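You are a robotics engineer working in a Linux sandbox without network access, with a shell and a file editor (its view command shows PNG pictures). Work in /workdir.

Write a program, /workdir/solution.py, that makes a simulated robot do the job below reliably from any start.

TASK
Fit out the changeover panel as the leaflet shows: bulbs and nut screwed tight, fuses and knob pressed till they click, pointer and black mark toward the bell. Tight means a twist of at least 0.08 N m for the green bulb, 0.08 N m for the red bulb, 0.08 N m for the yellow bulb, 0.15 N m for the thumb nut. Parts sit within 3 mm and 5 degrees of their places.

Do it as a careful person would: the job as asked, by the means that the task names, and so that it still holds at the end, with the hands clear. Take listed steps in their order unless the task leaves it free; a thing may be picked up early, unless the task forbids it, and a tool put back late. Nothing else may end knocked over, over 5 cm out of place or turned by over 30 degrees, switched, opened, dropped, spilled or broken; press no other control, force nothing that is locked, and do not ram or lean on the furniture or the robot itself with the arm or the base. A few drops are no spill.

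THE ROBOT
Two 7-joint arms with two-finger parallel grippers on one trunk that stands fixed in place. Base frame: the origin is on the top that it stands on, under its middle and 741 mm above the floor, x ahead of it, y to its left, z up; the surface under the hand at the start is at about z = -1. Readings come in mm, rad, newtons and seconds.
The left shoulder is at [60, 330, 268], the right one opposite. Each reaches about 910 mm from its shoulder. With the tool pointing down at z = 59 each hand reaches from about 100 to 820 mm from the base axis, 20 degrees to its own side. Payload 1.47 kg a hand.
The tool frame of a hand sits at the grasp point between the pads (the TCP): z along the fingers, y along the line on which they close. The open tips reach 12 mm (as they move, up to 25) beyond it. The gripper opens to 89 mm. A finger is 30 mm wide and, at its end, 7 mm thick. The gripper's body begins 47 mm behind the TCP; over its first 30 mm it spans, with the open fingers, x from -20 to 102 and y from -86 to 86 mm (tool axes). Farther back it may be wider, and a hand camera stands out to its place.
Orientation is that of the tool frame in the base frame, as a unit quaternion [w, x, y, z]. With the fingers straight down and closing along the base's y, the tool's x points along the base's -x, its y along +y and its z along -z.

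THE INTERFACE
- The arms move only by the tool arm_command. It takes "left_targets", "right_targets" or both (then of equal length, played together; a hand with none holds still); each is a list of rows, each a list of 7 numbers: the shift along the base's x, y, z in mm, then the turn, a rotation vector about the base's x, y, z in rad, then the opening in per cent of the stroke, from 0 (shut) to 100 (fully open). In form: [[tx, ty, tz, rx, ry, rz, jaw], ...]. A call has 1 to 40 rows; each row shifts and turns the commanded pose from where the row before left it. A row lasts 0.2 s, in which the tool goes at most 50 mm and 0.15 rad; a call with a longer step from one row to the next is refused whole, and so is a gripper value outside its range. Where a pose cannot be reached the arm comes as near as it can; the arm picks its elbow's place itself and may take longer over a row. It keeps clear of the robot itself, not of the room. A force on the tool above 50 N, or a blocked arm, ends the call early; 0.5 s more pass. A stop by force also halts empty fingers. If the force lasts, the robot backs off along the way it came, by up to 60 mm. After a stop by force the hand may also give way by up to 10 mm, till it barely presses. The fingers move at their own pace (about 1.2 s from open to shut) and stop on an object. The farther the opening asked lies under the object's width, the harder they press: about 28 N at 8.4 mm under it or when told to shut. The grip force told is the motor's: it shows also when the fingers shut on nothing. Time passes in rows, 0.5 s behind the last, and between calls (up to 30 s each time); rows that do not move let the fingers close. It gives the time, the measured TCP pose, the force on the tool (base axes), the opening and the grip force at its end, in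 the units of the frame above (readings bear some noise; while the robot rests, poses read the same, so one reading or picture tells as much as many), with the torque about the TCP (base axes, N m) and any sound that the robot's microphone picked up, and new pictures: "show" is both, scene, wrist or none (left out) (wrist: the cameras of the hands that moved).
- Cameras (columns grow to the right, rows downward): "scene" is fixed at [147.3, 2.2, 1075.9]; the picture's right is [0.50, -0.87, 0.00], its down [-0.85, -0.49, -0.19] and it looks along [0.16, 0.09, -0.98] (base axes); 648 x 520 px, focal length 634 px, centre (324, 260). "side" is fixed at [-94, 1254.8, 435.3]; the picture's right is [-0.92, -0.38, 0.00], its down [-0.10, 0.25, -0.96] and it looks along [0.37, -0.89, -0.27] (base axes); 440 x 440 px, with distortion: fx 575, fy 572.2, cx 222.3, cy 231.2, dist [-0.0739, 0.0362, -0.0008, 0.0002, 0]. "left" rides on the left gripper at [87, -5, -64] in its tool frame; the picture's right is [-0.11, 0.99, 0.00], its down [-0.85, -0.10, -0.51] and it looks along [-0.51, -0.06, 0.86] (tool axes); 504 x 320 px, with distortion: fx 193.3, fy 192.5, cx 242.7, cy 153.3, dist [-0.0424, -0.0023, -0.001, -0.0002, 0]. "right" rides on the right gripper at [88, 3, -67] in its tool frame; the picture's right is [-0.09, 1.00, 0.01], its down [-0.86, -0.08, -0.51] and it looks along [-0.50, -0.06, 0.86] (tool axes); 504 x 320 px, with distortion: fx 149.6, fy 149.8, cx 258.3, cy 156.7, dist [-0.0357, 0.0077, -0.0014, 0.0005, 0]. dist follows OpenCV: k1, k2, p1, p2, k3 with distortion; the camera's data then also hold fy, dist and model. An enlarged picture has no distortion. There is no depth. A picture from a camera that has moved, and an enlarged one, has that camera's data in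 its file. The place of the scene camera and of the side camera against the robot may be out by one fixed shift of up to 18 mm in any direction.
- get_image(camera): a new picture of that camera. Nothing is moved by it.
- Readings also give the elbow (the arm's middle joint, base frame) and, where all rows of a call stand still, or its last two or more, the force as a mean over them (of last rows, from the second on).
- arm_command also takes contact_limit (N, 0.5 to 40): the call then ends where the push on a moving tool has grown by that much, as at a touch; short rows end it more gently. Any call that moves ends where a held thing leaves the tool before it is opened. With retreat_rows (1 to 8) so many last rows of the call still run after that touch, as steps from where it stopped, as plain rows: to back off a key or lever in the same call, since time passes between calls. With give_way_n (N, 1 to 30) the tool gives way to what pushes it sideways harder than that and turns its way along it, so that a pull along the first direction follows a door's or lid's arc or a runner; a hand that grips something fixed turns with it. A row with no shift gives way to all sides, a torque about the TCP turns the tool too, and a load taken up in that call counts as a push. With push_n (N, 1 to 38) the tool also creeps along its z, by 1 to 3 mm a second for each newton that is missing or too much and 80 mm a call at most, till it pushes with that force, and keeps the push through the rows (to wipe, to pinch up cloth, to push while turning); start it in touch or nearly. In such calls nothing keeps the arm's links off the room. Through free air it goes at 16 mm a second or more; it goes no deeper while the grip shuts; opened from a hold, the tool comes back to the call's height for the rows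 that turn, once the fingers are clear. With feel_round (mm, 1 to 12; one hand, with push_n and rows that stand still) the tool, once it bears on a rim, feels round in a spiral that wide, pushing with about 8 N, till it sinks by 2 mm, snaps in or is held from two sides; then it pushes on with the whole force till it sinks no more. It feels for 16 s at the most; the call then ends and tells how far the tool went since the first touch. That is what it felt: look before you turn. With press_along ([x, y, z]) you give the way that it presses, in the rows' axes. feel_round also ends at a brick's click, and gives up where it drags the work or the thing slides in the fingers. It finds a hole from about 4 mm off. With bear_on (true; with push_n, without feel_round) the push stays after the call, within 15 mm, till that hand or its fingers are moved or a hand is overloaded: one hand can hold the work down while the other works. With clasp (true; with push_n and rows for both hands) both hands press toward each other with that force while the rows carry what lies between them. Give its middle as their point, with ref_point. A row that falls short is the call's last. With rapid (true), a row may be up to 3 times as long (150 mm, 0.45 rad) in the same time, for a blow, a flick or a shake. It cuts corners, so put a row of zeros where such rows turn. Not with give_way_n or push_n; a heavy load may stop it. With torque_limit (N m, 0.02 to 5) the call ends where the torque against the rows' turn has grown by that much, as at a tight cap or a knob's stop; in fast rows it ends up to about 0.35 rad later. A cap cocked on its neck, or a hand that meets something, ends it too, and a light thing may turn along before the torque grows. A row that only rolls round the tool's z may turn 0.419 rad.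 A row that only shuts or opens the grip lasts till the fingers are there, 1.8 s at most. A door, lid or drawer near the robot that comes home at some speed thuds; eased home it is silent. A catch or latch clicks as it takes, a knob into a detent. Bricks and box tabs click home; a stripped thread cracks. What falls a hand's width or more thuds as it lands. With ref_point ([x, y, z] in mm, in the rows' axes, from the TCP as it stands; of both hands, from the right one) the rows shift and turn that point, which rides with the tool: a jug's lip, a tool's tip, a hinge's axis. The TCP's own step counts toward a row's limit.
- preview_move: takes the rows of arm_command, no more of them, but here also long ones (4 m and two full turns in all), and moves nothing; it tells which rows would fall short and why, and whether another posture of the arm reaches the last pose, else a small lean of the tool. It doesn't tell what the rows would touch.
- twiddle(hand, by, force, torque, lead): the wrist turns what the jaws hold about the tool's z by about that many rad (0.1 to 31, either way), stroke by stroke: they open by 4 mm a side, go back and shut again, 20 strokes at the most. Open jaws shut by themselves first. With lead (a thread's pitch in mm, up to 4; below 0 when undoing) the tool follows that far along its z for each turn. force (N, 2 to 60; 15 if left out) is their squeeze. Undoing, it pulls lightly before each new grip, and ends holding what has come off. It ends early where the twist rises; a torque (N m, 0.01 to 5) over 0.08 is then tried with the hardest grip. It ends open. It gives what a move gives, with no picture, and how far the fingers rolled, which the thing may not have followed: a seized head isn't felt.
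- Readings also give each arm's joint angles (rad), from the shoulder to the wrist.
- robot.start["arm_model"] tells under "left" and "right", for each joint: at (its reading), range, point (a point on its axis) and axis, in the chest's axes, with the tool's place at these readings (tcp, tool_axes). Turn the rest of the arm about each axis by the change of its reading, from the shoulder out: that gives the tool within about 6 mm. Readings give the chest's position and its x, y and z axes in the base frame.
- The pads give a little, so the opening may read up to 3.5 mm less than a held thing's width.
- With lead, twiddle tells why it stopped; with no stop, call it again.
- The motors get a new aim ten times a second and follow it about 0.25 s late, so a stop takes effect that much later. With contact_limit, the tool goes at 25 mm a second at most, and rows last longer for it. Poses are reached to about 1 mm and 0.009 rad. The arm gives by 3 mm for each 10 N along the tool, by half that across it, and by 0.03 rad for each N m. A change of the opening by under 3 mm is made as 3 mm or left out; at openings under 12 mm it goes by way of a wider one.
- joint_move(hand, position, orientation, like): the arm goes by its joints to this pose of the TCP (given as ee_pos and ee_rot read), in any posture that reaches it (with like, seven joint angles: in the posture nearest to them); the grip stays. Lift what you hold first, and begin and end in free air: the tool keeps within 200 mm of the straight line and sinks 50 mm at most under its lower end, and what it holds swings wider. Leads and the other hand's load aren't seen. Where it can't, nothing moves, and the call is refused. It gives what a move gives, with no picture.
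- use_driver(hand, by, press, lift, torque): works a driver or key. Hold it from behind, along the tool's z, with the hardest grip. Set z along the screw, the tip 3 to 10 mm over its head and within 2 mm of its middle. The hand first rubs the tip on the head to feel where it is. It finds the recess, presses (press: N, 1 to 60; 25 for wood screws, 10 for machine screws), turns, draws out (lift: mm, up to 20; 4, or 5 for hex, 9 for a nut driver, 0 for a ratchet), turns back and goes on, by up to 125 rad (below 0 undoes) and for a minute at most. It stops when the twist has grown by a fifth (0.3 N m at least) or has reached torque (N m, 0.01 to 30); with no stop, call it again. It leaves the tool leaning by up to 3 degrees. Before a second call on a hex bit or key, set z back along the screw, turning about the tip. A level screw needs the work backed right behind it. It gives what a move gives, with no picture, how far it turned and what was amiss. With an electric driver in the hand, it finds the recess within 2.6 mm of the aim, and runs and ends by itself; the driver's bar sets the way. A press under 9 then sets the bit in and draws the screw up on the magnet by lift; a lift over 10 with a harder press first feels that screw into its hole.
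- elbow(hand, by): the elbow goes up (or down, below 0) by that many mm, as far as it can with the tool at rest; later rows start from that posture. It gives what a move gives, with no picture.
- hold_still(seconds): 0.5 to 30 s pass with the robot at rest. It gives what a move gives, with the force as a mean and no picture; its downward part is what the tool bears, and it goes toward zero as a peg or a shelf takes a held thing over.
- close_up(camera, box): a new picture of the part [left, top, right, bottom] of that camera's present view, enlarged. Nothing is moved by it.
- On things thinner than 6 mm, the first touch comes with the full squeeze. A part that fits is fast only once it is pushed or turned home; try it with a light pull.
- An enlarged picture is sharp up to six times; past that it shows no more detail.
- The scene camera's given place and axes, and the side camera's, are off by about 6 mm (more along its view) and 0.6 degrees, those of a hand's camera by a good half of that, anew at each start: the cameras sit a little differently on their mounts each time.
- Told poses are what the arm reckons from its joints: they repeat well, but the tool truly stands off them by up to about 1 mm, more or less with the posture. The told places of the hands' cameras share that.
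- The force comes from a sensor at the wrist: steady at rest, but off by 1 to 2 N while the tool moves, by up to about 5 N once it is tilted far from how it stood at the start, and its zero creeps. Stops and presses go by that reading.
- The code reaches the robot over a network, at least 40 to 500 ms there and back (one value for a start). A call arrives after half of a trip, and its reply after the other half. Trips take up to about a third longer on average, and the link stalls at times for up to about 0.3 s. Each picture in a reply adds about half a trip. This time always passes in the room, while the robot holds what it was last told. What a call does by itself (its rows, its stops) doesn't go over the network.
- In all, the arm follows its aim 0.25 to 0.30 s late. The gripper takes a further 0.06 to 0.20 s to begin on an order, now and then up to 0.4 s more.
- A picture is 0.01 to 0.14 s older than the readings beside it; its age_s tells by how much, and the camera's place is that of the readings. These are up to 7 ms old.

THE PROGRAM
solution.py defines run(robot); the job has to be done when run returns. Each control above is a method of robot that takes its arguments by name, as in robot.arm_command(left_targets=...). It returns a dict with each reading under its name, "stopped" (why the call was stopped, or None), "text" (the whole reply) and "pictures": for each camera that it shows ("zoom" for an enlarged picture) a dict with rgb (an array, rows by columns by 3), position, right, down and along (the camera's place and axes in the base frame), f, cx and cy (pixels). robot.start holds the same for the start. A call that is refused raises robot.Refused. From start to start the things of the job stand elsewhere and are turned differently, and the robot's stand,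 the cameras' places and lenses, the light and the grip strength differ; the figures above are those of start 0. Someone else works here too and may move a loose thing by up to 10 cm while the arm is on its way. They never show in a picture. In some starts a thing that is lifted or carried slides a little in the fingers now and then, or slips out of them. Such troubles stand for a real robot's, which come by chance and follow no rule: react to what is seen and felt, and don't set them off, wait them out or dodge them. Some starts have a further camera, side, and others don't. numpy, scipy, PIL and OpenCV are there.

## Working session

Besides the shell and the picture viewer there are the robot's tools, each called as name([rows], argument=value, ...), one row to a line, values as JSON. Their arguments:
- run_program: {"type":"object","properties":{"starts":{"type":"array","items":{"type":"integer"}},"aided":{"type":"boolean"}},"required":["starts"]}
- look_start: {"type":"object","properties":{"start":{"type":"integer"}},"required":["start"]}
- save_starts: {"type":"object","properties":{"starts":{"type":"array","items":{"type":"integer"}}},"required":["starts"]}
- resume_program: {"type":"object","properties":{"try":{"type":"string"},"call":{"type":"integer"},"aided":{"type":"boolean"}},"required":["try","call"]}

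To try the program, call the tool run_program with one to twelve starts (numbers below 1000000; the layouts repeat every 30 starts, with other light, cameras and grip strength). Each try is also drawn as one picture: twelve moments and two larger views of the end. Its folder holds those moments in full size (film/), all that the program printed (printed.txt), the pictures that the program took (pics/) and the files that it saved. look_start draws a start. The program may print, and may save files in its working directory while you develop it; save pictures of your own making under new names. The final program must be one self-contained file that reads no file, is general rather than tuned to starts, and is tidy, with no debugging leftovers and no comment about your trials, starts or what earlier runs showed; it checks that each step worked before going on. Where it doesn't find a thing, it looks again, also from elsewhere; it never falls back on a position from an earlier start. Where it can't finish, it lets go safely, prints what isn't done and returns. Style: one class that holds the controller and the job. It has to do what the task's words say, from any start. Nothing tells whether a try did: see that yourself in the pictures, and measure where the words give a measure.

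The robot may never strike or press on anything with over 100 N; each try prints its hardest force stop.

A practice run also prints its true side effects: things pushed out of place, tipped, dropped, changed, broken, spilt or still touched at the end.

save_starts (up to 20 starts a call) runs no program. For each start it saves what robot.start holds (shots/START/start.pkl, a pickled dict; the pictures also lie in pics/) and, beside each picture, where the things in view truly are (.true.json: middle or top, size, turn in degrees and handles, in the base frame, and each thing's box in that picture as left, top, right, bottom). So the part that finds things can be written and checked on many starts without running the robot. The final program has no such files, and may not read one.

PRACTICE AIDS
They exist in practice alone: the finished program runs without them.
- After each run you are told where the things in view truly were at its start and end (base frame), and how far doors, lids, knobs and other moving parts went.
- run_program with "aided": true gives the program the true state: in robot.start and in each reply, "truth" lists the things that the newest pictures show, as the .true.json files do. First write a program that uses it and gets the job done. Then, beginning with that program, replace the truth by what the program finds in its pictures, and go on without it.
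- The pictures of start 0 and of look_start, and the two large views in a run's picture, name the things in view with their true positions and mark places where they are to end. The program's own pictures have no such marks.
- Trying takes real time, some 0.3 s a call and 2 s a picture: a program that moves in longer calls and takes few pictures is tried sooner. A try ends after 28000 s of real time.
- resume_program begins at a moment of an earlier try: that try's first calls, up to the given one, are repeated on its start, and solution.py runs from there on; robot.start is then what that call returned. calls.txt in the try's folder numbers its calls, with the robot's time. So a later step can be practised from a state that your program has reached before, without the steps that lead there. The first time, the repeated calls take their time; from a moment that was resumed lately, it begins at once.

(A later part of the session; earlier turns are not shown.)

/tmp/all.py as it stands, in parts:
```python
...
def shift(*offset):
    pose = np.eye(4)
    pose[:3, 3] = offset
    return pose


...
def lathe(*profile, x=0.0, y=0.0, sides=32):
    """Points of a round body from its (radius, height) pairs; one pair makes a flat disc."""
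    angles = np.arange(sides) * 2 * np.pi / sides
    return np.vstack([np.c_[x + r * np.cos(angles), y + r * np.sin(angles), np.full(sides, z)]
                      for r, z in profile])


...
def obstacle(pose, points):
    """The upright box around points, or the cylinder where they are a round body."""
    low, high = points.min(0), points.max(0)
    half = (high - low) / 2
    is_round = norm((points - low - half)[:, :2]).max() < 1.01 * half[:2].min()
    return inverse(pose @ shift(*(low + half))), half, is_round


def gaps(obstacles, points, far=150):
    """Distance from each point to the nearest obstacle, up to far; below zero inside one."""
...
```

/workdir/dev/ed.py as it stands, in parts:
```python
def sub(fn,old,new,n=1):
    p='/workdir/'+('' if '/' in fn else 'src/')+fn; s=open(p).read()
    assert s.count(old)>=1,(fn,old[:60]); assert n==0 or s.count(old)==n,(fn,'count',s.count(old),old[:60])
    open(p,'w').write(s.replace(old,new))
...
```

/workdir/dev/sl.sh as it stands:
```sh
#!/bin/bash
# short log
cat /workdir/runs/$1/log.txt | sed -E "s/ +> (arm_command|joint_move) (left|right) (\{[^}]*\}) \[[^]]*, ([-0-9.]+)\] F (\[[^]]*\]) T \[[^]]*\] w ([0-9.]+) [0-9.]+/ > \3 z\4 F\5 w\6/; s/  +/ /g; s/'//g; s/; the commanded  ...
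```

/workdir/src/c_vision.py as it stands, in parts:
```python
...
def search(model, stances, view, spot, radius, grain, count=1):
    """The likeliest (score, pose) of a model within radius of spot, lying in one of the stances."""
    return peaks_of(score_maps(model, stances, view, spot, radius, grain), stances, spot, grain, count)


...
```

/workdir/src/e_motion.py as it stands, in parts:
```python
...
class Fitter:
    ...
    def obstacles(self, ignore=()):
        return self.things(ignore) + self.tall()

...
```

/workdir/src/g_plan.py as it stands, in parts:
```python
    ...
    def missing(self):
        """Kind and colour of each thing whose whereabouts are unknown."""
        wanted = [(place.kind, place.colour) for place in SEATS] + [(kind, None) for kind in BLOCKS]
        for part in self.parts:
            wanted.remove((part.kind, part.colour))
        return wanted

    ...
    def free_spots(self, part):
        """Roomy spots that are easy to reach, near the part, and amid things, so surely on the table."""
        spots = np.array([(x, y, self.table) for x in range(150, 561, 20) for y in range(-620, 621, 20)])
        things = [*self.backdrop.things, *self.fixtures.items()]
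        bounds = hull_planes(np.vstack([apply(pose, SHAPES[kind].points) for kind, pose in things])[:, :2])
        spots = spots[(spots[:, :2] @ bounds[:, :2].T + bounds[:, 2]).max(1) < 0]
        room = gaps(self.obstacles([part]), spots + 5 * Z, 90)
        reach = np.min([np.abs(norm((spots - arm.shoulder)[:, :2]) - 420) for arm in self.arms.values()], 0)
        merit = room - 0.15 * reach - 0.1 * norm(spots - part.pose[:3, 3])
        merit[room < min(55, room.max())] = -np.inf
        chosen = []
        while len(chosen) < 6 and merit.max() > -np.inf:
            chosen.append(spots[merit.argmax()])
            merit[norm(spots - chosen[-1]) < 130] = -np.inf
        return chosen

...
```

```bash
cd /workdir; for s in 9 25 29 11; do echo "== $s"; grep "STAND\|STOOD\|TOPPLE" runs/050_start$s/log.txt | cut -d']' -f2 | tr '\n' ';'; echo; sed -n '/AFRESH/,$p' runs/050_start$s/log.txt | grep "leads\|examine\|long shot\|search\|SETBACK\|PLAN\|dislodge" | grep -v "PLAN fuse" | sed -E "s/  +/ /g; s/'//g" | awk '/search/{n++; next} {if(n){print "   search x" n; n=0}; print}' | cut -c1-135; done
```

```text
== 9
 STAND green 2.53; STOOD 0.87 15.93; STOOD 0.87 15.93; STOOD 0.87 0.33; STOOD 0.34; STAND red 2.05; STOOD 0.91 -0.76; STOOD -0.64; TOPPLE cover 1.71; TOPPLE knob 2.61; TOPPLE nut inf;
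[554 c314] leads [] [(cover, None), (knob, None)]
[809 c454] leads [[475.0, 320.0, 17.0]] [(cover, None), (knob, None)]
[809 c454] examine [475. 320. 16.65]
   search x12
[1022 c542] long shot [ 515. -440. 16.65]
[1048 c555] examined cover 0.80 [ 509.81 -437.82 23.69] 90.13
[1048 c555] PLAN cover right False 2.65 66 84 35.13 [ 509.83 -422.72 23.72] 90.13 [ 510. -440. -3.35] 0.00
[1116 c586] examined cover 0.86 [ 510.4 -440.18 11.78] 0.33
[1116 c586] PLAN cover right True 0.73 66 84 0.33 [ 510.37 -440.26 -3.32] 0.33 [ 293.71 -145.01 18.65] 0.00
[1176 c621] leads [[530.0, -445.0, 17.0], [475.0, 320.0, 17.0]] [(knob, None)]
[1176 c621] examine [ 530. -445. 16.65]
[1205 c631] examine [475. 320. 16.65]
   search x12
[1546 c772] long shot [ 465. -295. 16.65]
[1577 c784] examined knob 0.77 [ 471.43 -300.38 12.56] 89.43
[1577 c784] PLAN knob right False 2.68 12 30 54.44 [ 462.26 -295.1 11.45] 89.43 [ 329. -280. -3.35] 0.00
[1641 c814] examined knob 0.85 [ 331.55 -280.01 7.58] 0.63
[1641 c814] PLAN knob left True 0.46 12 30 0.63 [ 330.66 -280.04 -3.03] 0.63 [ 294.16 -145.64 49.45] 0.00
[1710 c850] PLAN gong right True 0.73 56 74 0.11 [ 399.82 -389.35 -3.38] 0.11 [ 407.47 -149.75 31.65] 0.00
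[1770 c882] PLAN nut left True 0.65 22.50 40.50 0.04 [ 253.4 -336.64 -3.36] 0.04 [ 408.33 -150.17 51.65] 0.00
[1984 c922] PLAN green bulb right True 0.31 28 46 0.38 [280.23 217.67 5.44] 0.38 [421.45 82.83 30.15] 0.00
[2127 c966] PLAN red bulb right True 0.31 28 46 0.26 [346.36 201.42 5.42] 0.26 [420.68 14.93 30.15] 0.00
[2244 c1000] PLAN yellow bulb left True 1.61 28 46 49.90 [381.7 353.12 10.77] 89.90 [417.87 -51.55 30.15] 0.00
== 25
 STAND green 1.91; STOOD 0.97 -0.21; STOOD -0.21; STAND red inf; STAND yellow 1.90; STOOD 0.79 0.21; STOOD 0.21; TOPPLE cover 1.70; TOPPLE knob 4.71; TOPPLE nut 3.48;
[443 c278] leads [] [(cover, None), (knob, None), (nut, None)]
[666 c411] leads [] [(cover, None), (knob, None), (nut, None)]
   search x12
[844 c492] long shot [ 455. -525. 14.05]
[862 c503] examined cover 0.77 [ 451.12 -520.6 26.88] 89.99
[862 c503] PLAN cover right False 2.49 54 72 39.99 [ 438.02 -513.09 26.87] 89.99 [ 430. -520. -5.95] 0.00
[922 c534] examined cover 0.91 [ 430.35 -520.17 8.8 ] 0.21
[922 c534] PLAN cover right True 0.72 54 72 0.21 [ 430.38 -520.21 -6.3 ] 0.21 [ 365.56 -249.52 16.05] 0.00
[972 c568] leads [[470.0, -540.0, 14.0]] [(knob, None), (nut, None)]
[972 c568] examine [ 470. -540. 14.05]
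[998 c578] examine [654.41 213.9 4.66]
   search x12
[1210 c681] long shot [ 535. -565. 14.05]
[1225 c692] examined knob 0.71 [ 548.46 -570.94 3.99] 119.61
[1225 c692] PLAN knob right False 6.34 32 50 39.61 [ 546.9 -561.8 9.22] 119.61 [ 449.56 -498.76 -0.82] 20.00
[1281 c723] examined knob 0.82 [ 452.25 -495.68 4.79] 0.52
[1281 c723] PLAN knob right True 0.68 12 30 0.52 [ 451.53 -495.11 -5.82] 0.52 [ 365.92 -250.01 46.85] 0.00
[1336 c758] PLAN gong right True 0.98 56 74 14.94 [ 288.7 -469.19 -6.09] 0.09 [ 475.89 -220.13 29.05] 0.00
[1379 c797] leads [[540.0, -560.0, 14.0], [470.0, -540.0, 14.0], [450.0, -240.0, 14.0]] [(nut, None)]
[1379 c797] examine [ 473.25 -377.7 1.05]
[1399 c807] examined nut 0.80 [ 473.45 -378.45 4.96] 89.71
[1399 c807] PLAN nut right False 1.80 22.50 40.50 39.71 [ 479.65 -381.7 4.92] 89.71 [ 432.07 -518.8 -2.02] 20.00
[1458 c837] examined nut 0.79 [ 431.05 -519.57 0.84] 0.33
[1458 c837] PLAN nut right True 0.74 22.50 40.50 0.33 [ 431.08 -519.58 -6.16] 0.33 [ 475.91 -219.93 49.05] 0.00
[1664 c872] PLAN green bulb right True 0.36 28 46 0.40 [229.82 47.81 2.92] 0.40 [420.96 6.27 27.55] 0.00
[1773 c905] PLAN red bulb right False 2.64 28 46 14.98 [ 76.79 160.21 8.22] 90.02 [163.72 224.82 8.15] 90.00
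[1807 c924] PLAN red bulb right True 1.36 28 46 25.00 [163.72 224.82 8.15] 90.00 [437.65 -58.08 27.55] 0.00
[1945 c967] PLAN yellow bulb right True 0.32 28 46 0.11 [361.68 79.55 2.82] 0.11 [ 455.11 -122.73 27.55] 0.00
== 29
 STAND green 2.15; STOOD 0.99 8.97; STOOD 0.99 0.87; STOOD -0.69; STAND red 2.08; STOOD 0.75 7.76; STOOD 0.75 -0.09; STOOD -0.24; STAND yellow 1.92; STOOD 0.96 9.77; STOOD 0.96 1.76; STOOD -0.43; TOPPLE cover 2.16; TOPPLE knob 2.66; TOPPLE nut 3.09; TOPPLE nut 2.98;
[617 c343] leads [] [(cover, None), (knob, None), (nut, None)]
[811 c451] leads [] [(cover, None), (knob, None), (nut, None)]
   search x1
[840 c457] PLAN cover right True 1.41 66 84 15.03 [ 163.17 -521.52 -5.41] 0.29 [ 277.69 -183.78 16.8 ] 0.00
[917 c499] leads [] [(knob, None), (nut, None)]
[917 c499] examine [ 4.71 -389.23 5.41]
   search x12
[1225 c620] long shot [550. 600. 14.8]
[1250 c633] long shot [ 120. -280. 14.8]
[1284 c647] long shot [740. 755. 14.8]
[1328 c663] long shot [ 370. -360. 14.8]
[1360 c676] examined knob 0.61 [ 370.23 -360.02 10.5 ] 90.12
[1360 c676] PLAN knob left False 2.93 12 30 55.12 [ 379.41 -365.33 9.52] 90.12 [ 390.87 -360.5 -5.2 ] 0.00
[1446 c713] examined knob 0.87 [ 389.23 -359.27 5.36] 0.30
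[1446 c713] PLAN knob left True 0.71 12 30 15.09 [ 390.09 -359.82 -5.24] 0.30 [ 277.19 -183.25 47.6 ] 0.00
[1514 c746] PLAN gong right True 0.62 56 74 0.14 [ 518.11 -388.02 -5.24] 0.14 [ 389.78 -195.61 29.8 ] 0.00
[1579 c789] leads [[370.0, -355.0, 15.0], [360.0, -190.0, 15.0]] [(nut, None)]
[1579 c789] examine [ 431.36 -482.57 1.81]
[1603 c799] examined nut 0.80 [ 430.05 -483.18 5.82] 89.80
[1603 c799] PLAN nut right False 1.83 22.50 40.50 44.80 [ 436.1 -486.7 5.79] 89.80 [ 372.07 -341.2 -1.26] 20.00
[1642 c814] SETBACK nut it slipped out of the fingers 
[1648 c825] leads [[370.0, -355.0, 15.0], [425.0, -480.0, 15.0], [360.0, -190.0, 15.0]] [(nut, None)]
[1648 c825] examine [ 508.52 -405.66 1.81]
[1671 c835] examined nut 0.75 [ 507.29 -405.64 5.01] 89.55
[1671 c835] PLAN nut left False 1.59 22.50 40.50 49.55 [ 513.53 -408.8 4.96] 89.55 [ 347.93 -358.8 -1.26] 20.00
[1761 c873] examined nut 0.72 [ 351.38 -360.85 1.69] 0.34
[1761 c873] PLAN nut left True 0.91 22.50 40.50 15.34 [ 351.41 -360.88 -5.31] 0.34 [ 390.78 -194.85 49.8 ] 0.00
[1796 c888] SETBACK nut it slipped out of the fingers 
[1805 c901] leads [[370.0, -355.0, 15.0], [425.0, -480.0, 15.0], [275.0, -375.0, 15.0]] []
[1805 c901] PLAN nut left True 0.91 22.50 40.50 14.97 [ 269.65 -395.41 -5.2 ] 0.04 [ 390.78 -194.85 49.8 ] 0.00
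[1831 c911] examined nut 0.76 [ 268.93 -395.4 1.42] 0.35
[1831 c911] PLAN nut left True 0.91 22.50 40.50 15.25 [ 268.91 -395.43 -5.58] 0.35 [ 390.78 -194.85 49.8 ] 0.00
[2067 c956] PLAN green bulb right True 0.31 28 46 0.13 [290.28 148.93 3.49] 0.13 [417.72 35.45 28.3 ] 0.00
[2201 c994] PLAN red bulb right True 0.32 28 46 0.35 [358.1 151.82 3.57] 0.35 [411.69 -29.88 28.3 ] 0.00
[2325 c1028] PLAN yellow bulb right True 0.33 28 46 0.11 [425.77 156.97 3.7 ] 0.11 [405.71 -96.49 28.3 ] 0.00
== 11
 STAND green 3.13; STOOD 0.84 -0.26; STOOD -0.25; STAND red 1.86; STOOD 0.86 0.01; STOOD -0.15; STAND yellow 1.52; STOOD 0.91 1.99; STOOD -1.08; TOPPLE cover 2.28; TOPPLE knob 3.81; TOPPLE nut 3.06;
[450 c305] leads [] [(cover, None), (knob, None), (nut, None)]
[697 c456] leads [] [(cover, None), (knob, None), (nut, None)]
   search x12
[875 c544] long shot [ -25. -395. 19.59]
[903 c557] long shot [ -5. 285. 19.59]
[966 c568] long shot [ 575. -585. 19.59]
[1000 c580] examined cover 0.86 [ 549.49 -558.85 32.54] 90.43
[1000 c580] PLAN cover right False 2.71 54 72 55.43 [ 549.52 -543.75 32.65] 90.43 [ 470. -420. -0.41] 0.00
[1060 c610] examined cover 0.70 [ 470.84 -416.06 23.14] 21.52
[1060 c610] PLAN cover right True 0.75 66 84 6.52 [ 470.82 -410.53 9.09] 21.52 [ 357.19 -257.62 21.59] 0.00
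[1113 c644] leads [[575.0, -585.0, 20.0]] [(knob, None), (nut, None)]
[1113 c644] examine [ 575. -585. 19.59]
[1138 c654] examine [ -14.42 -350.92 10.16]
[1163 c665] examine [ -47.01 -284.56 10.2 ]
   search x12
[1418 c788] long shot [ -25. -395. 19.59]
[1445 c801] long shot [ -5. 285. 19.59]
[1508 c812] long shot [ 460. -760. 19.59]
[1538 c824] long shot [ 405. -530. 19.59]
[1560 c834] long shot [ -60. -540. 19.59]
[1582 c844] long shot [ 465. -390. 19.59]
[1610 c855] long shot [ 310. -760. 19.59]
[1632 c865] SETBACK knob it is nowhere to be seen 
[1644 c876] leads [[575.0, -585.0, 20.0]] [(knob, None), (nut, None)]
[1644 c876] examine [ 575. -585. 19.59]
[1668 c886] examine [ -14.35 -350.94 10.16]
[1696 c898] examine [ -46.96 -284.57 10.2 ]
   search x12
[1932 c1014] long shot [ -5. 295. 19.59]
[1958 c1027] long shot [ 460. -760. 19.59]
[1992 c1040] long shot [ 405. -530. 19.59]
[2014 c1050] examined knob 0.61 [ 409.09 -540.08 14.62] 88.26
[2014 c1050] PLAN knob right False 2.82 12 30 53.26 [ 409. -529.52 13.3 ] 88.26 [ 469. -420. -0.41] 0.00
[2072 c1080] examined knob 0.77 [ 470.74 -418.01 9.73] 0.62
[2072 c1080] PLAN knob right True 0.72 12 30 0.62 [ 469.7 -418.1 -0.87] 0.62 [ 356.15 -258.43 52.39] 0.00
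[2091 c1086] SETBACK knob the fingers met something on their way down 
[2098 c1099] leads [[405.0, -530.0, 20.0], [575.0, -585.0, 20.0]] [(nut, None)]
[2098 c1099] PLAN knob right True 1.12 12 30 0.06 [ 469.8 -417.57 -0.98] 0.06 [ 356.15 -258.43 52.39] 0.00
[2119 c1109] examined knob 0.77 [ 471.1 -417.46 10. ] 0.85
[2119 c1109] PLAN knob right True 1.27 12 30 29.15 [ 470.25 -417.46 -0.62] 0.85 [ 356.15 -258.43 52.39] 0.00
[2137 c1115] SETBACK knob the fingers met something on their way down 
[2145 c1128] leads [[405.0, -530.0, 20.0], [575.0, -585.0, 20.0]] [(nut, None)]
[2145 c1128] PLAN knob right True 1.12 12 30 0.46 [ 470.19 -417.32 -0.73] 0.46 [ 356.15 -258.43 52.39] 0.00
[2168 c1138] examined knob 0.74 [ 471.33 -417.61 10.18] 1.47
[2168 c1138] PLAN knob right True 1.15 12 30 1.47 [ 470.47 -417.38 -0.43] 1.47 [ 356.15 -258.43 52.39] 0.00
[2187 c1144] SETBACK knob the fingers met something on their way down 
[2196 c1157] leads [[455.0, -370.0, 20.0], [405.0, -530.0, 20.0], [575.0, -585.0, 20.0]] [(nut, None)]
[2196 c1157] PLAN knob right True 2.01 12 30 14.62 [ 470.59 -418.12 -0.79] 0.61 [ 356.15 -258.43 52.39] 0.00
[2217 c1167] examined knob 0.85 [ 471.36 -417.37 10.41] 0.97
[2217 c1167] PLAN knob right True 2.01 12 30 14.17 [ 470.51 -417.27 -0.21] 0.97 [ 356.15 -258.43 52.39] 0.00
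[2237 c1173] SETBACK knob the fingers met something on their way down 
[2244 c1186] leads [[405.0, -530.0, 20.0], [455.0, -370.0, 20.0], [575.0, -585.0, 20.0]] [(nut, None)]
[2244 c1186] PLAN knob right False 2.19 12 30 29.66 [ 469.89 -417.31 -0.63] 0.58 [ 470. -419. -0.41] 0.00
[2271 c1196] examined knob 0.79 [ 470.77 -417.71 10.68] 0.41
[2271 c1196] PLAN knob right False 2.18 12 30 30.41 [ 469.69 -417.69 0.08] 0.41 [ 470. -419. -0.41] 0.00
[2332 c1227] examined knob 0.86 [ 470.08 -418.82 10.09] 0.38
[2332 c1227] PLAN knob right True 0.70 12 30 0.38 [ 470.04 -417.87 -0.52] 0.38 [ 356.15 -258.43 52.39] 0.00
[2384 c1262] PLAN gong left True 0.73 56 74 0.09 [ 119.27 -192.52 -0.47] 0.09 [ 467.28 -232.58 34.59] 0.00
[2442 c1303] leads [[575.0, -585.0, 20.0], [405.0, -530.0, 20.0], [455.0, -370.0, 20.0]] [(nut, None)]
[2442 c1303] examine [ 464.38 -377.07 6.57]
[2463 c1313] examined nut 0.76 [ 466.02 -379.72 9.98] 88.04
[2463 c1313] PLAN nut right False 1.49 22.50 40.50 18.05 [ 459.02 -379.66 9.74] 88.04 [ 472.07 -401.2 3.52] 20.00
[2521 c1344] examined nut 0.81 [ 469.21 -398.19 6.42] 0.36
[2521 c1344] PLAN nut right True 0.80 22.50 40.50 0.36 [ 469.17 -398.2 -0.57] 0.36 [ 468.38 -232.4 54.59] 0.00
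[2722 c1379] PLAN green bulb right True 0.32 28 46 0.22 [246.44 129.3 8.31] 0.22 [422.11 -4.24 33.09] 0.00
[2846 c1418] PLAN red bulb right True 0.32 28 46 0.09 [314.47 138.56 8.46] 0.09 [436.87 -70.3 33.09] 0.00
[2962 c1452] PLAN yellow bulb right True 0.32 28 46 0.02 [381.39 148.41 8.64] 0.02 [ 450.99 -135.57 33.09] 0.00
```

```bash
cd /workdir && python3 - <<'E'
exec(open('dev/ed.py').read())
sub('g_plan.py','''        room = gaps(self.obstacles([part]), spots + 5 * Z, 90)
''','''        unknown = [obstacle(shift(*spot), lathe((25, -20), (25, 0))) for spot in self.long_shots if self.missing()]
        room = gaps(self.obstacles([part]) + unknown, spots + 5 * Z, 90)
''')
E
sed -i 's/^CAP_REAL,CAP_SIM,DROP=.*/CAP_REAL,CAP_SIM,DROP=4000,3500,0/' dev/dbg.py; ./build.sh dev/dbg.py dev/main.py
```

```text
(no output)
```

run_program(starts=[80,81,82,83,85,86,87,88,89,72,73,76])

```text
start 80: the program ran to its end; ended at 1345 s after 550 calls; force stops 0; side effects: none; picture: runs/051_start80/film.png
truly, at the start (base frame, mm): changeover panel middle [304.0, 92.0, 23.0], turned -75.0 degrees; switch cover middle [372.0, -308.0, 6.0], turned -90.0 degrees; bell gong middle [289.0, -143.0, 1.0], turned 81.0 degrees; green bulb middle [98.0, 155.0, 5.0], turned 66.0 degrees; red bulb middle [204.0, 530.0, 5.0], turned 167.0 degrees; yellow bulb middle [107.0, -9.0, 5.0], turned -151.0 degrees; porcelain fuse middle [417.0, 278.0, 2.0], turned 10.0 degrees; porcelain fuse middle [329.0, 511.0, 2.0], turned 23.0 degrees; porcelain fuse middle [21.0, 240.0, 2.0], turned -7.0 degrees; pointer knob middle [424.0, -149.0, 1.0], turned 64.0 degrees; thumb nut middle [297.0, -233.0, -2.0], turned 173.0 degrees; leaflet middle [616.0, 67.0, 123.0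], turned -75.0 degrees; istikan tea glass middle [475.0, 692.0, 36.0], turned -98.0 degrees; blue-rimmed tea saucer middle [475.0, 692.0, 0.0], turned -111.0 degrees; bulb block middle [238.0, 325.0, 3.0], turned -92.0 degrees; grooved block middle [211.0, 420.0, 0.0], turned -97.0 degrees
truly, at the end (base frame, mm): changeover panel middle [304.0, 91.0, 23.0], turned -75.0 degrees; switch cover middle [283.0, -26.0, 28.0], turned -75.0 degrees; bell gong middle [394.0, 4.0, 36.0], turned 142.0 degrees; green bulb middle [340.0, 230.0, 54.0], turned 151.0 degrees; red bulb middle [357.0, 165.0, 54.0], turned 136.0 degrees; yellow bulb middle [374.0, 101.0, 54.0], turned 139.0 degrees; porcelain fuse middle [241.0, 135.0, 39.0], turned -75.0 degrees; porcelain fuse middle [223.0, 199.0, 39.0], turned -75.0 degrees; porcelain fuse middle [258.0, 70.0, 39.0], turned -75.0 degrees; pointer knob middle [284.0, -26.0, 54.0], turned -75.0 degrees; thumb nut middle [393.0, 3.0, 53.0], turned -129.0 degrees; istikan tea glass middle [475.0, 692.0, 36.0], turned -98.0 degrees; blue-rimmed tea saucer middle [475.0, 692.0, 0.0], turned -111.0 degrees; grooved block middle [211.0, 421.0, 0.0], turned -97.0 degrees; tomato paste tin middle [446.0, 1040.0, 48.0], turned -65.0 degrees
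fuse: the fingers did not shut on it squarely
The panel is fitted out.

start 81: the program ran to its end; ended at 1215 s after 462 calls; force stops 0; side effects: none; picture: runs/051_start81/film.png
truly, at the start (base frame, mm): changeover panel middle [419.0, -221.0, 32.0], turned 99.0 degrees; switch cover middle [208.0, -526.0, 14.0], turned 171.0 degrees; bell gong middle [647.0, -348.0, 9.0], turned -134.0 degrees; green bulb middle [156.0, -98.0, 13.0], turned 130.0 degrees; red bulb middle [141.0, -5.0, 13.0], turned -157.0 degrees; yellow bulb middle [174.0, 199.0, 13.0], turned -119.0 degrees; porcelain fuse middle [114.0, 77.0, 10.0], turned -101.0 degrees; porcelain fuse middle [242.0, 257.0, 10.0], turned -6.0 degrees; porcelain fuse middle [54.0, 170.0, 10.0], turned 125.0 degrees; pointer knob middle [397.0, -478.0, 10.0], turned 45.0 degrees; thumb nut middle [222.0, -251.0, 6.0], turned -133.0 degrees; leaflet middle [640.0, -26.0, 132.0], turned -80.0 degrees; bulb block middle [329.0, 55.0, 11.0], turned -78.0 degrees; grooved block middle [289.0, 167.0, 9.0], turned -58.0 degrees
truly, at the end (base frame, mm): changeover panel middle [418.0, -221.0, 32.0], turned 99.0 degrees; switch cover middle [450.0, -106.0, 36.0], turned 99.0 degrees; bell gong middle [338.0, -124.0, 44.0], turned -50.0 degrees; green bulb middle [369.0, -355.0, 63.0], turned -65.0 degrees; red bulb middle [358.0, -289.0, 63.0], turned -50.0 degrees; yellow bulb middle [348.0, -223.0, 63.0], turned -51.0 degrees; porcelain fuse middle [466.0, -204.0, 47.0], turned 99.0 degrees; porcelain fuse middle [487.0, -337.0, 47.0], turned -81.0 degrees; porcelain fuse middle [477.0, -270.0, 48.0], turned -81.0 degrees; pointer knob middle [450.0, -107.0, 63.0], turned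 99.0 degrees; thumb nut middle [338.0, -124.0, 61.0], turned -150.0 degrees; tomato paste tin middle [485.0, 775.0, 57.0], turned -64.0 degrees; scrap tray middle [63.0, 912.0, 10.0], turned -77.0 degrees
The panel is fitted out.

start 82: the program ran to its end; ended at 1333 s after 516 calls; force stops 0; side effects: none; picture: runs/051_start82/film.png
truly, at the start (base frame, mm): changeover panel middle [278.0, 182.0, 23.0], turned -99.0 degrees; switch cover middle [324.0, -162.0, 6.0], turned -68.0 degrees; bell gong middle [486.0, 268.0, 1.0], turned -176.0 degrees; green bulb middle [70.0, 416.0, 5.0], turned 62.0 degrees; red bulb middle [443.0, 619.0, 5.0], turned 178.0 degrees; yellow bulb middle [158.0, 461.0, 5.0], turned 69.0 degrees; porcelain fuse middle [494.0, 352.0, 2.0], turned 26.0 degrees; porcelain fuse middle [416.0, 372.0, 2.0], turned 54.0 degrees; porcelain fuse middle [300.0, 638.0, 2.0], turned 151.0 degrees; pointer knob middle [93.0, -26.0, 1.0], turned -63.0 degrees; thumb nut middle [205.0, -55.0, -2.0], turned 81.0 degrees; leaflet middle [649.0, 206.0, 123.0], turned -93.0 degrees
truly, at the end (base frame, mm): changeover panel middle [278.0, 182.0, 23.0], turned -99.0 degrees; switch cover middle [212.0, 84.0, 28.0], turned -99.0 degrees; bell gong middle [324.0, 65.0, 36.0], turned -156.0 degrees; green bulb middle [368.0, 294.0, 54.0], turned -167.0 degrees; red bulb middle [357.0, 227.0, 54.0], turned -179.0 degrees; yellow bulb middle [346.0, 161.0, 54.0], turned 112.0 degrees; porcelain fuse middle [227.0, 181.0, 39.0], turned -99.0 degrees; porcelain fuse middle [239.0, 247.0, 39.0], turned 81.0 degrees; porcelain fuse middle [249.0, 313.0, 39.0], turned 80.0 degrees; pointer knob middle [212.0, 83.0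, 54.0], turned -99.0 degrees; thumb nut middle [324.0, 65.0, 53.0], turned 134.0 degrees; grooved block middle [357.0, 545.0, 0.0], turned -96.0 degrees; bulb block middle [388.0, 468.0, 3.0], turned -93.0 degrees
fuse: it does not lie as it was thought to
The panel is fitted out.

start 83: the program ran to its end; ended at 1319 s after 526 calls; force stops 0; side effects: none; picture: runs/051_start83/film.png
truly, at the start (base frame, mm): changeover panel middle [325.0, -123.0, 31.0], turned -90.0 degrees; switch cover middle [183.0, -419.0, 14.0], turned -19.0 degrees; bell gong middle [462.0, -412.0, 9.0], turned -122.0 degrees; green bulb middle [83.0, 22.0, 13.0], turned 167.0 degrees; red bulb middle [461.0, 85.0, 13.0], turned 145.0 degrees; yellow bulb middle [119.0, -91.0, 13.0], turned 121.0 degrees; porcelain fuse middle [294.0, 281.0, 10.0], turned -56.0 degrees; porcelain fuse middle [543.0, 161.0, 10.0], turned -131.0 degrees; porcelain fuse middle [43.0, 116.0, 10.0], turned 52.0 degrees; pointer knob middle [451.0, -339.0, 9.0], turned -82.0 degrees; thumb nut middle [280.0, -438.0, 6.0], turned 8.0 degrees; leaflet middle [611.0, -117.0, 131.0], turned -87.0 degrees; bulb block middle [319.0, 96.0, 11.0], turned -89.0 degrees; grooved block middle [311.0, 206.0, 8.0], turned -87.0 degrees
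truly, at the end (base frame, mm): changeover panel middle [325.0, -123.0, 31.0], turned -90.0 degrees; switch cover middle [275.0, -231.0, 36.0], turned -90.0 degrees; bell gong middle [389.0, -231.0, 44.0], turned -76.0 degrees; green bulb middle [394.0, 2.0, 63.0], turned -118.0 degrees; red bulb middle [394.0, -65.0, 63.0], turned 59.0 degrees; yellow bulb middle [395.0, -132.0, 63.0], turned 112.0 degrees; porcelain fuse middle [274.0, 1.0, 47.0], turned 90.0 degrees; porcelain fuse middle [275.0, -133.0, 47.0], turned -90.0 degrees; porcelain fuse middle [274.0, -66.0, 47.0], turned 91.0 degrees; pointer knob middle [277.0, -232.0, 62.0], turned -90.0 degrees; thumb nut middle [390.0, -231.0, 61.0], turned -49.0 degrees; broad beans tin middle [646.0, -696.0, 53.0], turned -44.0 degrees; tomato paste tin middle [659.0, 769.0, 56.0], turned -75.0 degrees
nut: it slipped out of the fingers
nut: it slipped out of the fingers
nut: stopped (right hand): the held thing left the tool; the commanded pose is now the measured one
The panel is fitted out.

start 85: the program ran to its end; ended at 1222 s after 514 calls; force stops 0; side effects: none; picture: runs/051_start85/film.png
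truly, at the start (base frame, mm): changeover panel middle [385.0, -133.0, 31.0], turned -75.0 degrees; switch cover middle [479.0, -539.0, 14.0], turned 83.0 degrees; bell gong middle [289.0, -470.0, 9.0], turned -153.0 degrees; green bulb middle [184.0, -36.0, 13.0], turned 6.0 degrees; red bulb middle [55.0, 138.0, 13.0], turned 141.0 degrees; yellow bulb middle [105.0, -20.0, 13.0], turned 63.0 degrees; porcelain fuse middle [395.0, 267.0, 10.0], turned -16.0 degrees; porcelain fuse middle [266.0, 223.0, 10.0], turned 73.0 degrees; porcelain fuse middle [208.0, -110.0, 10.0], turned 102.0 degrees; pointer knob middle [417.0, -336.0, 9.0], turned 46.0 degrees; thumb nut middle [262.0, -317.0, 6.0], turned -11.0 degrees; leaflet middle [642.0, -14.0, 131.0], turned -70.0 degrees; bulb block middle [296.0, 64.0, 11.0], turned -76.0 degrees; grooved block middle [276.0, 146.0, 8.0], turned -76.0 degrees
truly, at the end (base frame, mm): changeover panel middle [385.0, -133.0, 31.0], turned -75.0 degrees; switch cover middle [365.0, -250.0, 36.0], turned -75.0 degrees; bell gong middle [476.0, -220.0, 43.0], turned -107.0 degrees; green bulb middle [419.0, 6.0, 62.0], turned -49.0 degrees; red bulb middle [437.0, -58.0, 62.0], turned 119.0 degrees; yellow bulb middle [455.0, -123.0, 62.0], turned 151.0 degrees; porcelain fuse middle [322.0, -90.0, 47.0], turned 105.0 degrees; porcelain fuse middle [340.0, -155.0, 47.0], turned -75.0 degrees; porcelain fuse middle [304.0, -25.0, 47.0], turned 105.0 degrees; pointer knob middle [367.0, -250.0, 62.0], turned -74.0 degrees; thumb nut middle [475.0, -220.0, 60.0], turned -66.0 degrees; tomato paste tin middle [482.0, 794.0, 56.0], turned -63.0 degrees; scrap tray middle [58.0, 927.0, 10.0], turned -76.0 degrees
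fuse: it does not lie as it was thought to
The panel is fitted out.

start 86: the program ran to its end; ended at 1290 s after 475 calls; force stops 0; side effects: none; picture: runs/051_start86/film.png
truly, at the start (base frame, mm): changeover panel middle [271.0, -114.0, 28.0], turned -81.0 degrees; switch cover middle [464.0, -216.0, 10.0], turned -147.0 degrees; bell gong middle [340.0, -445.0, 5.0], turned 77.0 degrees; green bulb middle [46.0, 229.0, 9.0], turned 109.0 degrees; red bulb middle [54.0, -164.0, 9.0], turned -88.0 degrees; yellow bulb middle [422.0, -64.0, 9.0], turned 43.0 degrees; porcelain fuse middle [424.0, 222.0, 6.0], turned -50.0 degrees; porcelain fuse middle [181.0, 284.0, 6.0], turned 170.0 degrees; porcelain fuse middle [253.0, 291.0, 6.0], turned -70.0 degrees; pointer knob middle [189.0, -343.0, 6.0], turned -11.0 degrees; thumb nut middle [334.0, -315.0, 2.0], turned 97.0 degrees; leaflet middle [587.0, -84.0, 128.0], turned -77.0 degrees; bulb block middle [236.0, 118.0, 7.0], turned -81.0 degrees; grooved block middle [237.0, 213.0, 5.0], turned -86.0 degrees
truly, at the end (base frame, mm): changeover panel middle [272.0, -114.0, 28.0], turned -81.0 degrees; switch cover middle [238.0, -229.0, 32.0], turned -82.0 degrees; bell gong middle [352.0, -211.0, 40.0], turned 145.0 degrees; green bulb middle [322.0, 20.0, 59.0], turned -87.0 degrees; red bulb middle [332.0, -46.0, 59.0], turned 146.0 degrees; yellow bulb middle [342.0, -113.0, 59.0], turned 144.0 degrees; porcelain fuse middle [214.0, -64.0, 43.0], turned 99.0 degrees; porcelain fuse middle [224.0, -131.0, 43.0], turned -81.0 degrees; porcelain fuse middle [204.0, 2.0, 43.0], turned 99.0 degrees; pointer knob middle [239.0, -228.0, 59.0], turned -81.0 degrees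; thumb nut middle [351.0, -211.0, 57.0], turned 118.0 degrees; istikan tea glass middle [455.0, 416.0, 40.0], turned -90.0 degrees; blue-rimmed tea saucer middle [455.0, 416.0, 5.0], turned -103.0 degrees
The panel is fitted out.

start 87: the program ran to its end; ended at 1238 s after 476 calls; force stops 0; side effects: none; picture: runs/051_start87/film.png
truly, at the start (base frame, mm): changeover panel middle [360.0, 213.0, 28.0], turned -22.0 degrees; switch cover middle [361.0, -43.0, 11.0], turned -27.0 degrees; bell gong middle [340.0, -188.0, 6.0], turned -127.0 degrees; green bulb middle [582.0, 373.0, 10.0], turned 26.0 degrees; red bulb middle [336.0, 581.0, 10.0], turned -5.0 degrees; yellow bulb middle [154.0, 418.0, 10.0], turned -178.0 degrees; porcelain fuse middle [563.0, 572.0, 7.0], turned 138.0 degrees; porcelain fuse middle [254.0, 593.0, 7.0], turned -122.0 degrees; porcelain fuse middle [647.0, 439.0, 7.0], turned -106.0 degrees; pointer knob middle [213.0, -62.0, 6.0], turned 124.0 degrees; thumb nut middle [270.0, 65.0, 3.0], turned 45.0 degrees; leaflet middle [660.0, 73.0, 128.0], turned -100.0 degrees
truly, at the end (base frame, mm): changeover panel middle [361.0, 213.0, 28.0], turned -23.0 degrees; switch cover middle [441.0, 126.0, 33.0], turned -23.0 degrees; bell gong middle [485.0, 231.0, 40.0], turned -24.0 degrees; green bulb middle [272.0, 326.0, 59.0], turned 176.0 degrees; red bulb middle [334.0, 300.0, 59.0], turned -172.0 degrees; yellow bulb middle [396.0, 274.0, 59.0], turned -161.0 degrees; porcelain fuse middle [226.0, 215.0, 44.0], turned -23.0 degrees; porcelain fuse middle [350.0, 163.0, 44.0], turned -23.0 degrees; porcelain fuse middle [288.0, 189.0, 44.0], turned -23.0 degrees; pointer knob middle [441.0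, 126.0, 59.0], turned -23.0 degrees; thumb nut middle [485.0, 231.0, 57.0], turned -32.0 degrees; grooved block middle [480.0, 501.0, 5.0], turned -117.0 degrees; bulb block middle [426.0, 383.0, 8.0], turned -114.0 degrees
The panel is fitted out.

start 88: the program ran to its end; ended at 1164 s after 486 calls; force stops 0; side effects: none; picture: runs/051_start88/film.png
truly, at the start (base frame, mm): changeover panel middle [238.0, -66.0, 28.0], turned -174.0 degrees; switch cover middle [269.0, -445.0, 11.0], turned 73.0 degrees; bell gong middle [377.0, -276.0, 6.0], turned 119.0 degrees; green bulb middle [398.0, 343.0, 10.0], turned 48.0 degrees; red bulb middle [87.0, 234.0, 10.0], turned -59.0 degrees; yellow bulb middle [223.0, 305.0, 10.0], turned -24.0 degrees; porcelain fuse middle [218.0, 218.0, 21.0], turned 97.0 degrees; porcelain fuse middle [79.0, 110.0, 7.0], turned 88.0 degrees; porcelain fuse middle [500.0, 260.0, 7.0], turned 17.0 degrees; pointer knob middle [493.0, -205.0, 6.0], turned -105.0 degrees; thumb nut middle [367.0, -367.0, 3.0], turned -93.0 degrees; bulb block middle [289.0, 146.0, 8.0], turned -77.0 degrees; grooved block middle [293.0, 227.0, 5.0], turned -83.0 degrees; leaflet middle [628.0, -59.0, 128.0], turned -84.0 degrees; broad beans tin middle [758.0, -594.0, 50.0], turned -71.0 degrees
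truly, at the end (base frame, mm): changeover panel middle [237.0, -67.0, 28.0], turned -174.0 degrees; switch cover middle [124.0, -28.0, 33.0], turned -174.0 degrees; bell gong middle [136.0, -141.0, 41.0], turned 169.0 degrees; green bulb middle [369.0, -123.0, 59.0], turned 68.0 degrees; red bulb middle [302.0, -130.0, 59.0], turned -173.0 degrees; yellow bulb middle [236.0, -137.0, 59.0], turned 97.0 degrees; porcelain fuse middle [356.0, -4.0, 44.0], turned 6.0 degrees; porcelain fuse middle [290.0, -11.0, 44.0], turned 6.0 degrees; porcelain fuse middle [223.0, -18.0, 44.0], turned 6.0 degrees; pointer knob middle [125.0, -29.0, 59.0], turned -174.0 degrees; thumb nut middle [137.0, -142.0, 57.0], turned 161.0 degrees; scrap tray middle [209.0, 1041.0, 7.0], turned -84.0 degrees; tomato paste tin middle [609.0, 848.0, 53.0], turned -71.0 degrees
The panel is fitted out.

start 89: the program ran to its end; ended at 983 s after 398 calls; force stops 0; side effects: none; picture: runs/051_start89/film.png
truly, at the start (base frame, mm): changeover panel middle [338.0, -81.0, 28.0], turned -95.0 degrees; switch cover middle [214.0, -419.0, 11.0], turned 70.0 degrees; bell gong middle [518.0, -388.0, 6.0], turned 103.0 degrees; green bulb middle [123.0, -48.0, 10.0], turned 177.0 degrees; red bulb middle [186.0, 80.0, 10.0], turned 35.0 degrees; yellow bulb middle [554.0, 122.0, 10.0], turned 173.0 degrees; porcelain fuse middle [256.0, 368.0, 7.0], turned 8.0 degrees; porcelain fuse middle [518.0, 25.0, 7.0], turned -110.0 degrees; porcelain fuse middle [391.0, 366.0, 7.0], turned -44.0 degrees; pointer knob middle [254.0, -309.0, 6.0], turned 33.0 degrees; thumb nut middle [117.0, -222.0, 3.0], turned 37.0 degrees; grooved block middle [389.0, 263.0, 5.0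], turned -94.0 degrees; bulb block middle [358.0, 153.0, 8.0], turned -87.0 degrees; leaflet middle [676.0, -42.0, 128.0], turned -97.0 degrees; istikan tea glass middle [669.0, 425.0, 41.0], turned -105.0 degrees; blue-rimmed tea saucer middle [669.0, 425.0, 5.0], turned -117.0 degrees
truly, at the end (base frame, mm): changeover panel middle [337.0, -80.0, 28.0], turned -95.0 degrees; switch cover middle [277.0, -183.0, 33.0], turned -95.0 degrees; bell gong middle [391.0, -194.0, 40.0], turned 159.0 degrees; green bulb middle [418.0, 38.0, 59.0], turned -69.0 degrees; red bulb middle [412.0, -29.0, 59.0], turned 130.0 degrees; yellow bulb middle [406.0, -96.0, 59.0], turned 96.0 degrees; porcelain fuse middle [287.0, -85.0, 44.0], turned -95.0 degrees; porcelain fuse middle [299.0, 49.0, 44.0], turned 85.0 degrees; porcelain fuse middle [293.0, -18.0, 44.0], turned 85.0 degrees; pointer knob middle [278.0, -183.0, 59.0], turned -95.0 degrees; thumb nut middle [391.0, -194.0, 57.0], turned -143.0 degrees; broad beans tin middle [637.0, -607.0, 50.0], turned -43.0 degrees
The panel is fitted out.

start 72: the program ran to its end; ended at 1290 s after 572 calls; force stops 0; side effects: none; picture: runs/051_start72/film.png
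truly, at the start (base frame, mm): changeover panel middle [305.0, -141.0, 29.0], turned -86.0 degrees; switch cover middle [271.0, -408.0, 12.0], turned -85.0 degrees; bell gong middle [298.0, -533.0, 7.0], turned -19.0 degrees; green bulb middle [407.0, 288.0, 11.0], turned 59.0 degrees; red bulb middle [462.0, -168.0, 11.0], turned -54.0 degrees; yellow bulb middle [102.0, -131.0, 11.0], turned -25.0 degrees; porcelain fuse middle [455.0, 6.0, 8.0], turned -100.0 degrees; porcelain fuse middle [77.0, 198.0, 8.0], turned -152.0 degrees; porcelain fuse middle [182.0, 254.0, 8.0], turned -3.0 degrees; pointer knob middle [417.0, -450.0, 7.0], turned 108.0 degrees; thumb nut middle [564.0, -499.0, 4.0], turned 119.0 degrees; leaflet middle [636.0, -104.0, 129.0], turned -85.0 degrees; bulb block middle [287.0, 120.0, 9.0], turned -85.0 degrees; grooved block middle [275.0, 197.0, 6.0], turned -89.0 degrees
truly, at the end (base frame, mm): changeover panel middle [306.0, -141.0, 29.0], turned -86.0 degrees; switch cover middle [264.0, -252.0, 34.0], turned -86.0 degrees; bell gong middle [377.0, -243.0, 42.0], turned 14.0 degrees; green bulb middle [366.0, -11.0, 60.0], turned -129.0 degrees; red bulb middle [371.0, -77.0, 60.0], turned 172.0 degrees; yellow bulb middle [376.0, -144.0, 60.0], turned -175.0 degrees; porcelain fuse middle [247.0, -20.0, 45.0], turned 94.0 degrees; porcelain fuse middle [257.0, -153.0, 45.0], turned -85.0 degrees; porcelain fuse middle [252.0, -87.0, 45.0], turned 94.0 degrees; pointer knob middle [265.0, -252.0, 60.0], turned -86.0 degrees; thumb nut middle [378.0, -243.0, 59.0], turned 133.0 degrees; tomato paste tin middle [585.0, 812.0, 54.0], turned -72.0 degrees
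fuse: it slipped out of the fingers
fuse: it slipped out of the fingers
The panel is fitted out.

start 73: the program ran to its end; ended at 1228 s after 489 calls; force stops 0; side effects: none; picture: runs/051_start73/film.png
truly, at the start (base frame, mm): changeover panel middle [410.0, -176.0, 23.0], turned -82.0 degrees; switch cover middle [607.0, -404.0, 6.0], turned 95.0 degrees; bell gong middle [211.0, -397.0, 1.0], turned 87.0 degrees; green bulb middle [346.0, 229.0, 5.0], turned 148.0 degrees; red bulb middle [134.0, -203.0, 5.0], turned 126.0 degrees; yellow bulb middle [165.0, 201.0, 5.0], turned 75.0 degrees; porcelain fuse middle [84.0, 29.0, 2.0], turned 33.0 degrees; porcelain fuse middle [559.0, 158.0, 2.0], turned -124.0 degrees; porcelain fuse middle [467.0, 106.0, 2.0], turned 63.0 degrees; pointer knob middle [400.0, -513.0, 1.0], turned 101.0 degrees; thumb nut middle [235.0, -516.0, -2.0], turned 20.0 degrees; leaflet middle [659.0, -101.0, 123.0], turned -83.0 degrees; bulb block middle [319.0, 46.0, 3.0], turned -81.0 degrees; grooved block middle [305.0, 129.0, 0.0], turned -81.0 degrees
truly, at the end (base frame, mm): changeover panel middle [410.0, -176.0, 23.0], turned -82.0 degrees; switch cover middle [376.0, -290.0, 28.0], turned -81.0 degrees; bell gong middle [489.0, -273.0, 36.0], turned -174.0 degrees; green bulb middle [461.0, -42.0, 55.0], turned -108.0 degrees; red bulb middle [471.0, -108.0, 55.0], turned 129.0 degrees; yellow bulb middle [480.0, -175.0, 55.0], turned 130.0 degrees; porcelain fuse middle [342.0, -60.0, 39.0], turned 98.0 degrees; porcelain fuse middle [362.0, -192.0, 39.0], turned -82.0 degrees; porcelain fuse middle [352.0, -126.0, 39.0], turned 98.0 degrees; pointer knob middle [377.0, -290.0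, 54.0], turned -81.0 degrees; thumb nut middle [489.0, -274.0, 53.0], turned 95.0 degrees; scrap tray middle [149.0, 925.0, 2.0], turned -81.0 degrees; tomato paste tin middle [561.0, 759.0, 48.0], turned -67.0 degrees
fuse: it does not lie as it was thought to
The panel is fitted out.

start 76: the program ran to its end; ended at 1235 s after 508 calls; force stops 0; side effects: none; picture: runs/051_start76/film.png
truly, at the start (base frame, mm): changeover panel middle [387.0, -117.0, 31.0], turned -77.0 degrees; switch cover middle [288.0, -507.0, 13.0], turned -141.0 degrees; bell gong middle [352.0, -377.0, 8.0], turned 8.0 degrees; green bulb middle [477.0, 177.0, 12.0], turned 107.0 degrees; red bulb middle [198.0, 246.0, 12.0], turned 152.0 degrees; yellow bulb middle [415.0, 311.0, 12.0], turned 73.0 degrees; porcelain fuse middle [282.0, 301.0, 9.0], turned 138.0 degrees; porcelain fuse middle [310.0, 144.0, 11.0], turned -77.0 degrees; porcelain fuse middle [123.0, -8.0, 9.0], turned -13.0 degrees; pointer knob middle [449.0, -381.0, 9.0], turned -157.0 degrees; thumb nut middle [205.0, -485.0, 5.0], turned -77.0 degrees; bulb block middle [287.0, 96.0, 10.0], turned -77.0 degrees; grooved block middle [268.0, 179.0, 8.0], turned -77.0 degrees; leaflet middle [640.0, -99.0, 131.0], turned -75.0 degrees
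truly, at the end (base frame, mm): changeover panel middle [387.0, -117.0, 31.0], turned -77.0 degrees; switch cover middle [361.0, -233.0, 35.0], turned -77.0 degrees; bell gong middle [473.0, -208.0, 43.0], turned 36.0 degrees; green bulb middle [428.0, 20.0, 62.0], turned -91.0 degrees; red bulb middle [443.0, -45.0, 62.0], turned 87.0 degrees; yellow bulb middle [457.0, -110.0, 62.0], turned 154.0 degrees; porcelain fuse middle [326.0, -71.0, 46.0], turned 103.0 degrees; porcelain fuse middle [341.0, -137.0, 46.0], turned 102.0 degrees; porcelain fuse middle [311.0, -6.0, 46.0], turned 102.0 degrees; pointer knob middle [363.0, -233.0, 62.0], turned -77.0 degrees; thumb nut middle [473.0, -208.0, 60.0], turned -61.0 degrees; tomato paste tin middle [486.0, 824.0, 56.0], turned -64.0 degrees; istikan tea glass middle [498.0, 479.0, 44.0], turned -33.0 degrees; blue-rimmed tea saucer middle [498.0, 479.0, 8.0], turned -46.0 degrees
fuse: it does not lie as it was thought to
The panel is fitted out.
```

```bash
cd /workdir; for s in 83 72 80; do echo == $s; dev/sl.sh 051_start$s 170 | grep -B5 SETBACK | grep -v "refit\|SAVED"; done; python3 - <<'E'
import glob,re,collections
C=collections.Counter(); N=collections.Counter(); S=collections.Counter()
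for fn in glob.glob('/workdir/runs/0[345]*/log.txt'):
    n=int(fn.split('/')[-2][:3])
    if n not in (35,36,40,41,49,51): continue
    key=None; k=0
    for l in open(fn):
        m=re.search(r'PLAN (?:\w+ )?(fuse|cover|knob|gong|nut|bulb) (\w+) (\w+) [\d.]+ ([\d.]+)',l)
        if m: key=(m[1],m[4])
        if '] gripped' in l: N[key]+=1
        if 'SETBACK' in l and ('slipped' in l or 'left the tool' in l): C[key]+=1; k+=1
    S[k]+=1
for k in sorted(N): print(k,C[k],N[k])
print(S)
E
```

```text
== 83
[545 c290] PLAN nut right True 1.10 22.50 40.50 14.98 [ 281.09 -437.82 -1.18] 0.03 [ 389.48 -230.22 53.82] 0.00
[561 c299] gripped 22.90 22.50 23.90 [0. 0.3 0.4]
[561 c300] > {} z100.6 F[0.1, 0.1, 0.3] w13.30 [stopped in row 4 (right hand): the held thing left the tool]
[563 c300] SETBACK nut it slipped out of the fingers 
--
[598 c321] examined nut 0.77 [ 277.54 -437.71 5.8 ] 1.49
[598 c321] PLAN nut right True 1.19 22.50 40.50 16.44 [ 277.36 -437.71 -1.2 ] 1.49 [ 389.48 -230.22 53.82] 0.00
[620 c330] gripped 22.00 22.50 27.30 [0.1 0. 0.5]
[621 c331] SETBACK nut it slipped out of the fingers 
[621 c332] > {} z100.7 F[0.1, 0.0, 0.2] w13.30 [stopped (right hand): the held thing left the tool]
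[622 c332] SETBACK nut stopped (right hand): the held thing left the tool 
== 72
[152 c88] PLAN fuse right True 2.88 40 50 44.96 [163.92 255.1 7.2 ] 89.96 [251.63 -87.36 26.23] 0.00
[170 c98] gripped 39.90 40 27.90 [ 0.6 0.9 -0.2]
[170 c99] > {} z101.9 F[0.6, 1.0, -0.5] w29.00 [stopped in row 4 (right hand): the held thing left the tool]
[171 c99] SETBACK fuse it slipped out of the fingers 
--
[391 c208] PLAN fuse left True 2.49 40 58 55.00 [460.95 164.32 7.23] 90.00 [ 256.71 -154.3 26.23] 0.00
[412 c221] gripped 39.90 40 23.00 [ 0.7 -0.3 -2.4]
[412 c222] > {} z93.5 F[0.4, -0.4, -2.5] w30.70 [stopped in row 4 (left hand): the held thing left the tool]
[413 c222] SETBACK fuse it slipped out of the fingers 
== 80
[314 c156] > {contact_limit: 3} z39.6 F[0.4, -0.4, 0.1] w36.00 [stopped in row 6 (right hand)]
[319 c158] PLAN fuse left True 2.52 40 58 30.00 [311.9 420. 1.77] 90.00 [257.8 69.72 20.77] 0.00
[344 c171] gripped 52.00 40 28.20 [ 0.9 -2.1 0.9]
[344 c171] SETBACK fuse the fingers did not shut on it squarely 
('bulb', '28') 2 205
('bulb', '61') 0 15
('cover', '54') 0 17
('cover', '66') 0 42
('fuse', '36') 0 16
('fuse', '40') 6 200
('fuse', '52') 1 40
('gong', '56') 1 57
('knob', '12') 4 66
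('knob', '32') 0 3
('nut', '22.50') 6 63
Counter({0: 47, 1: 7, 2: 5, 3: 1})
```

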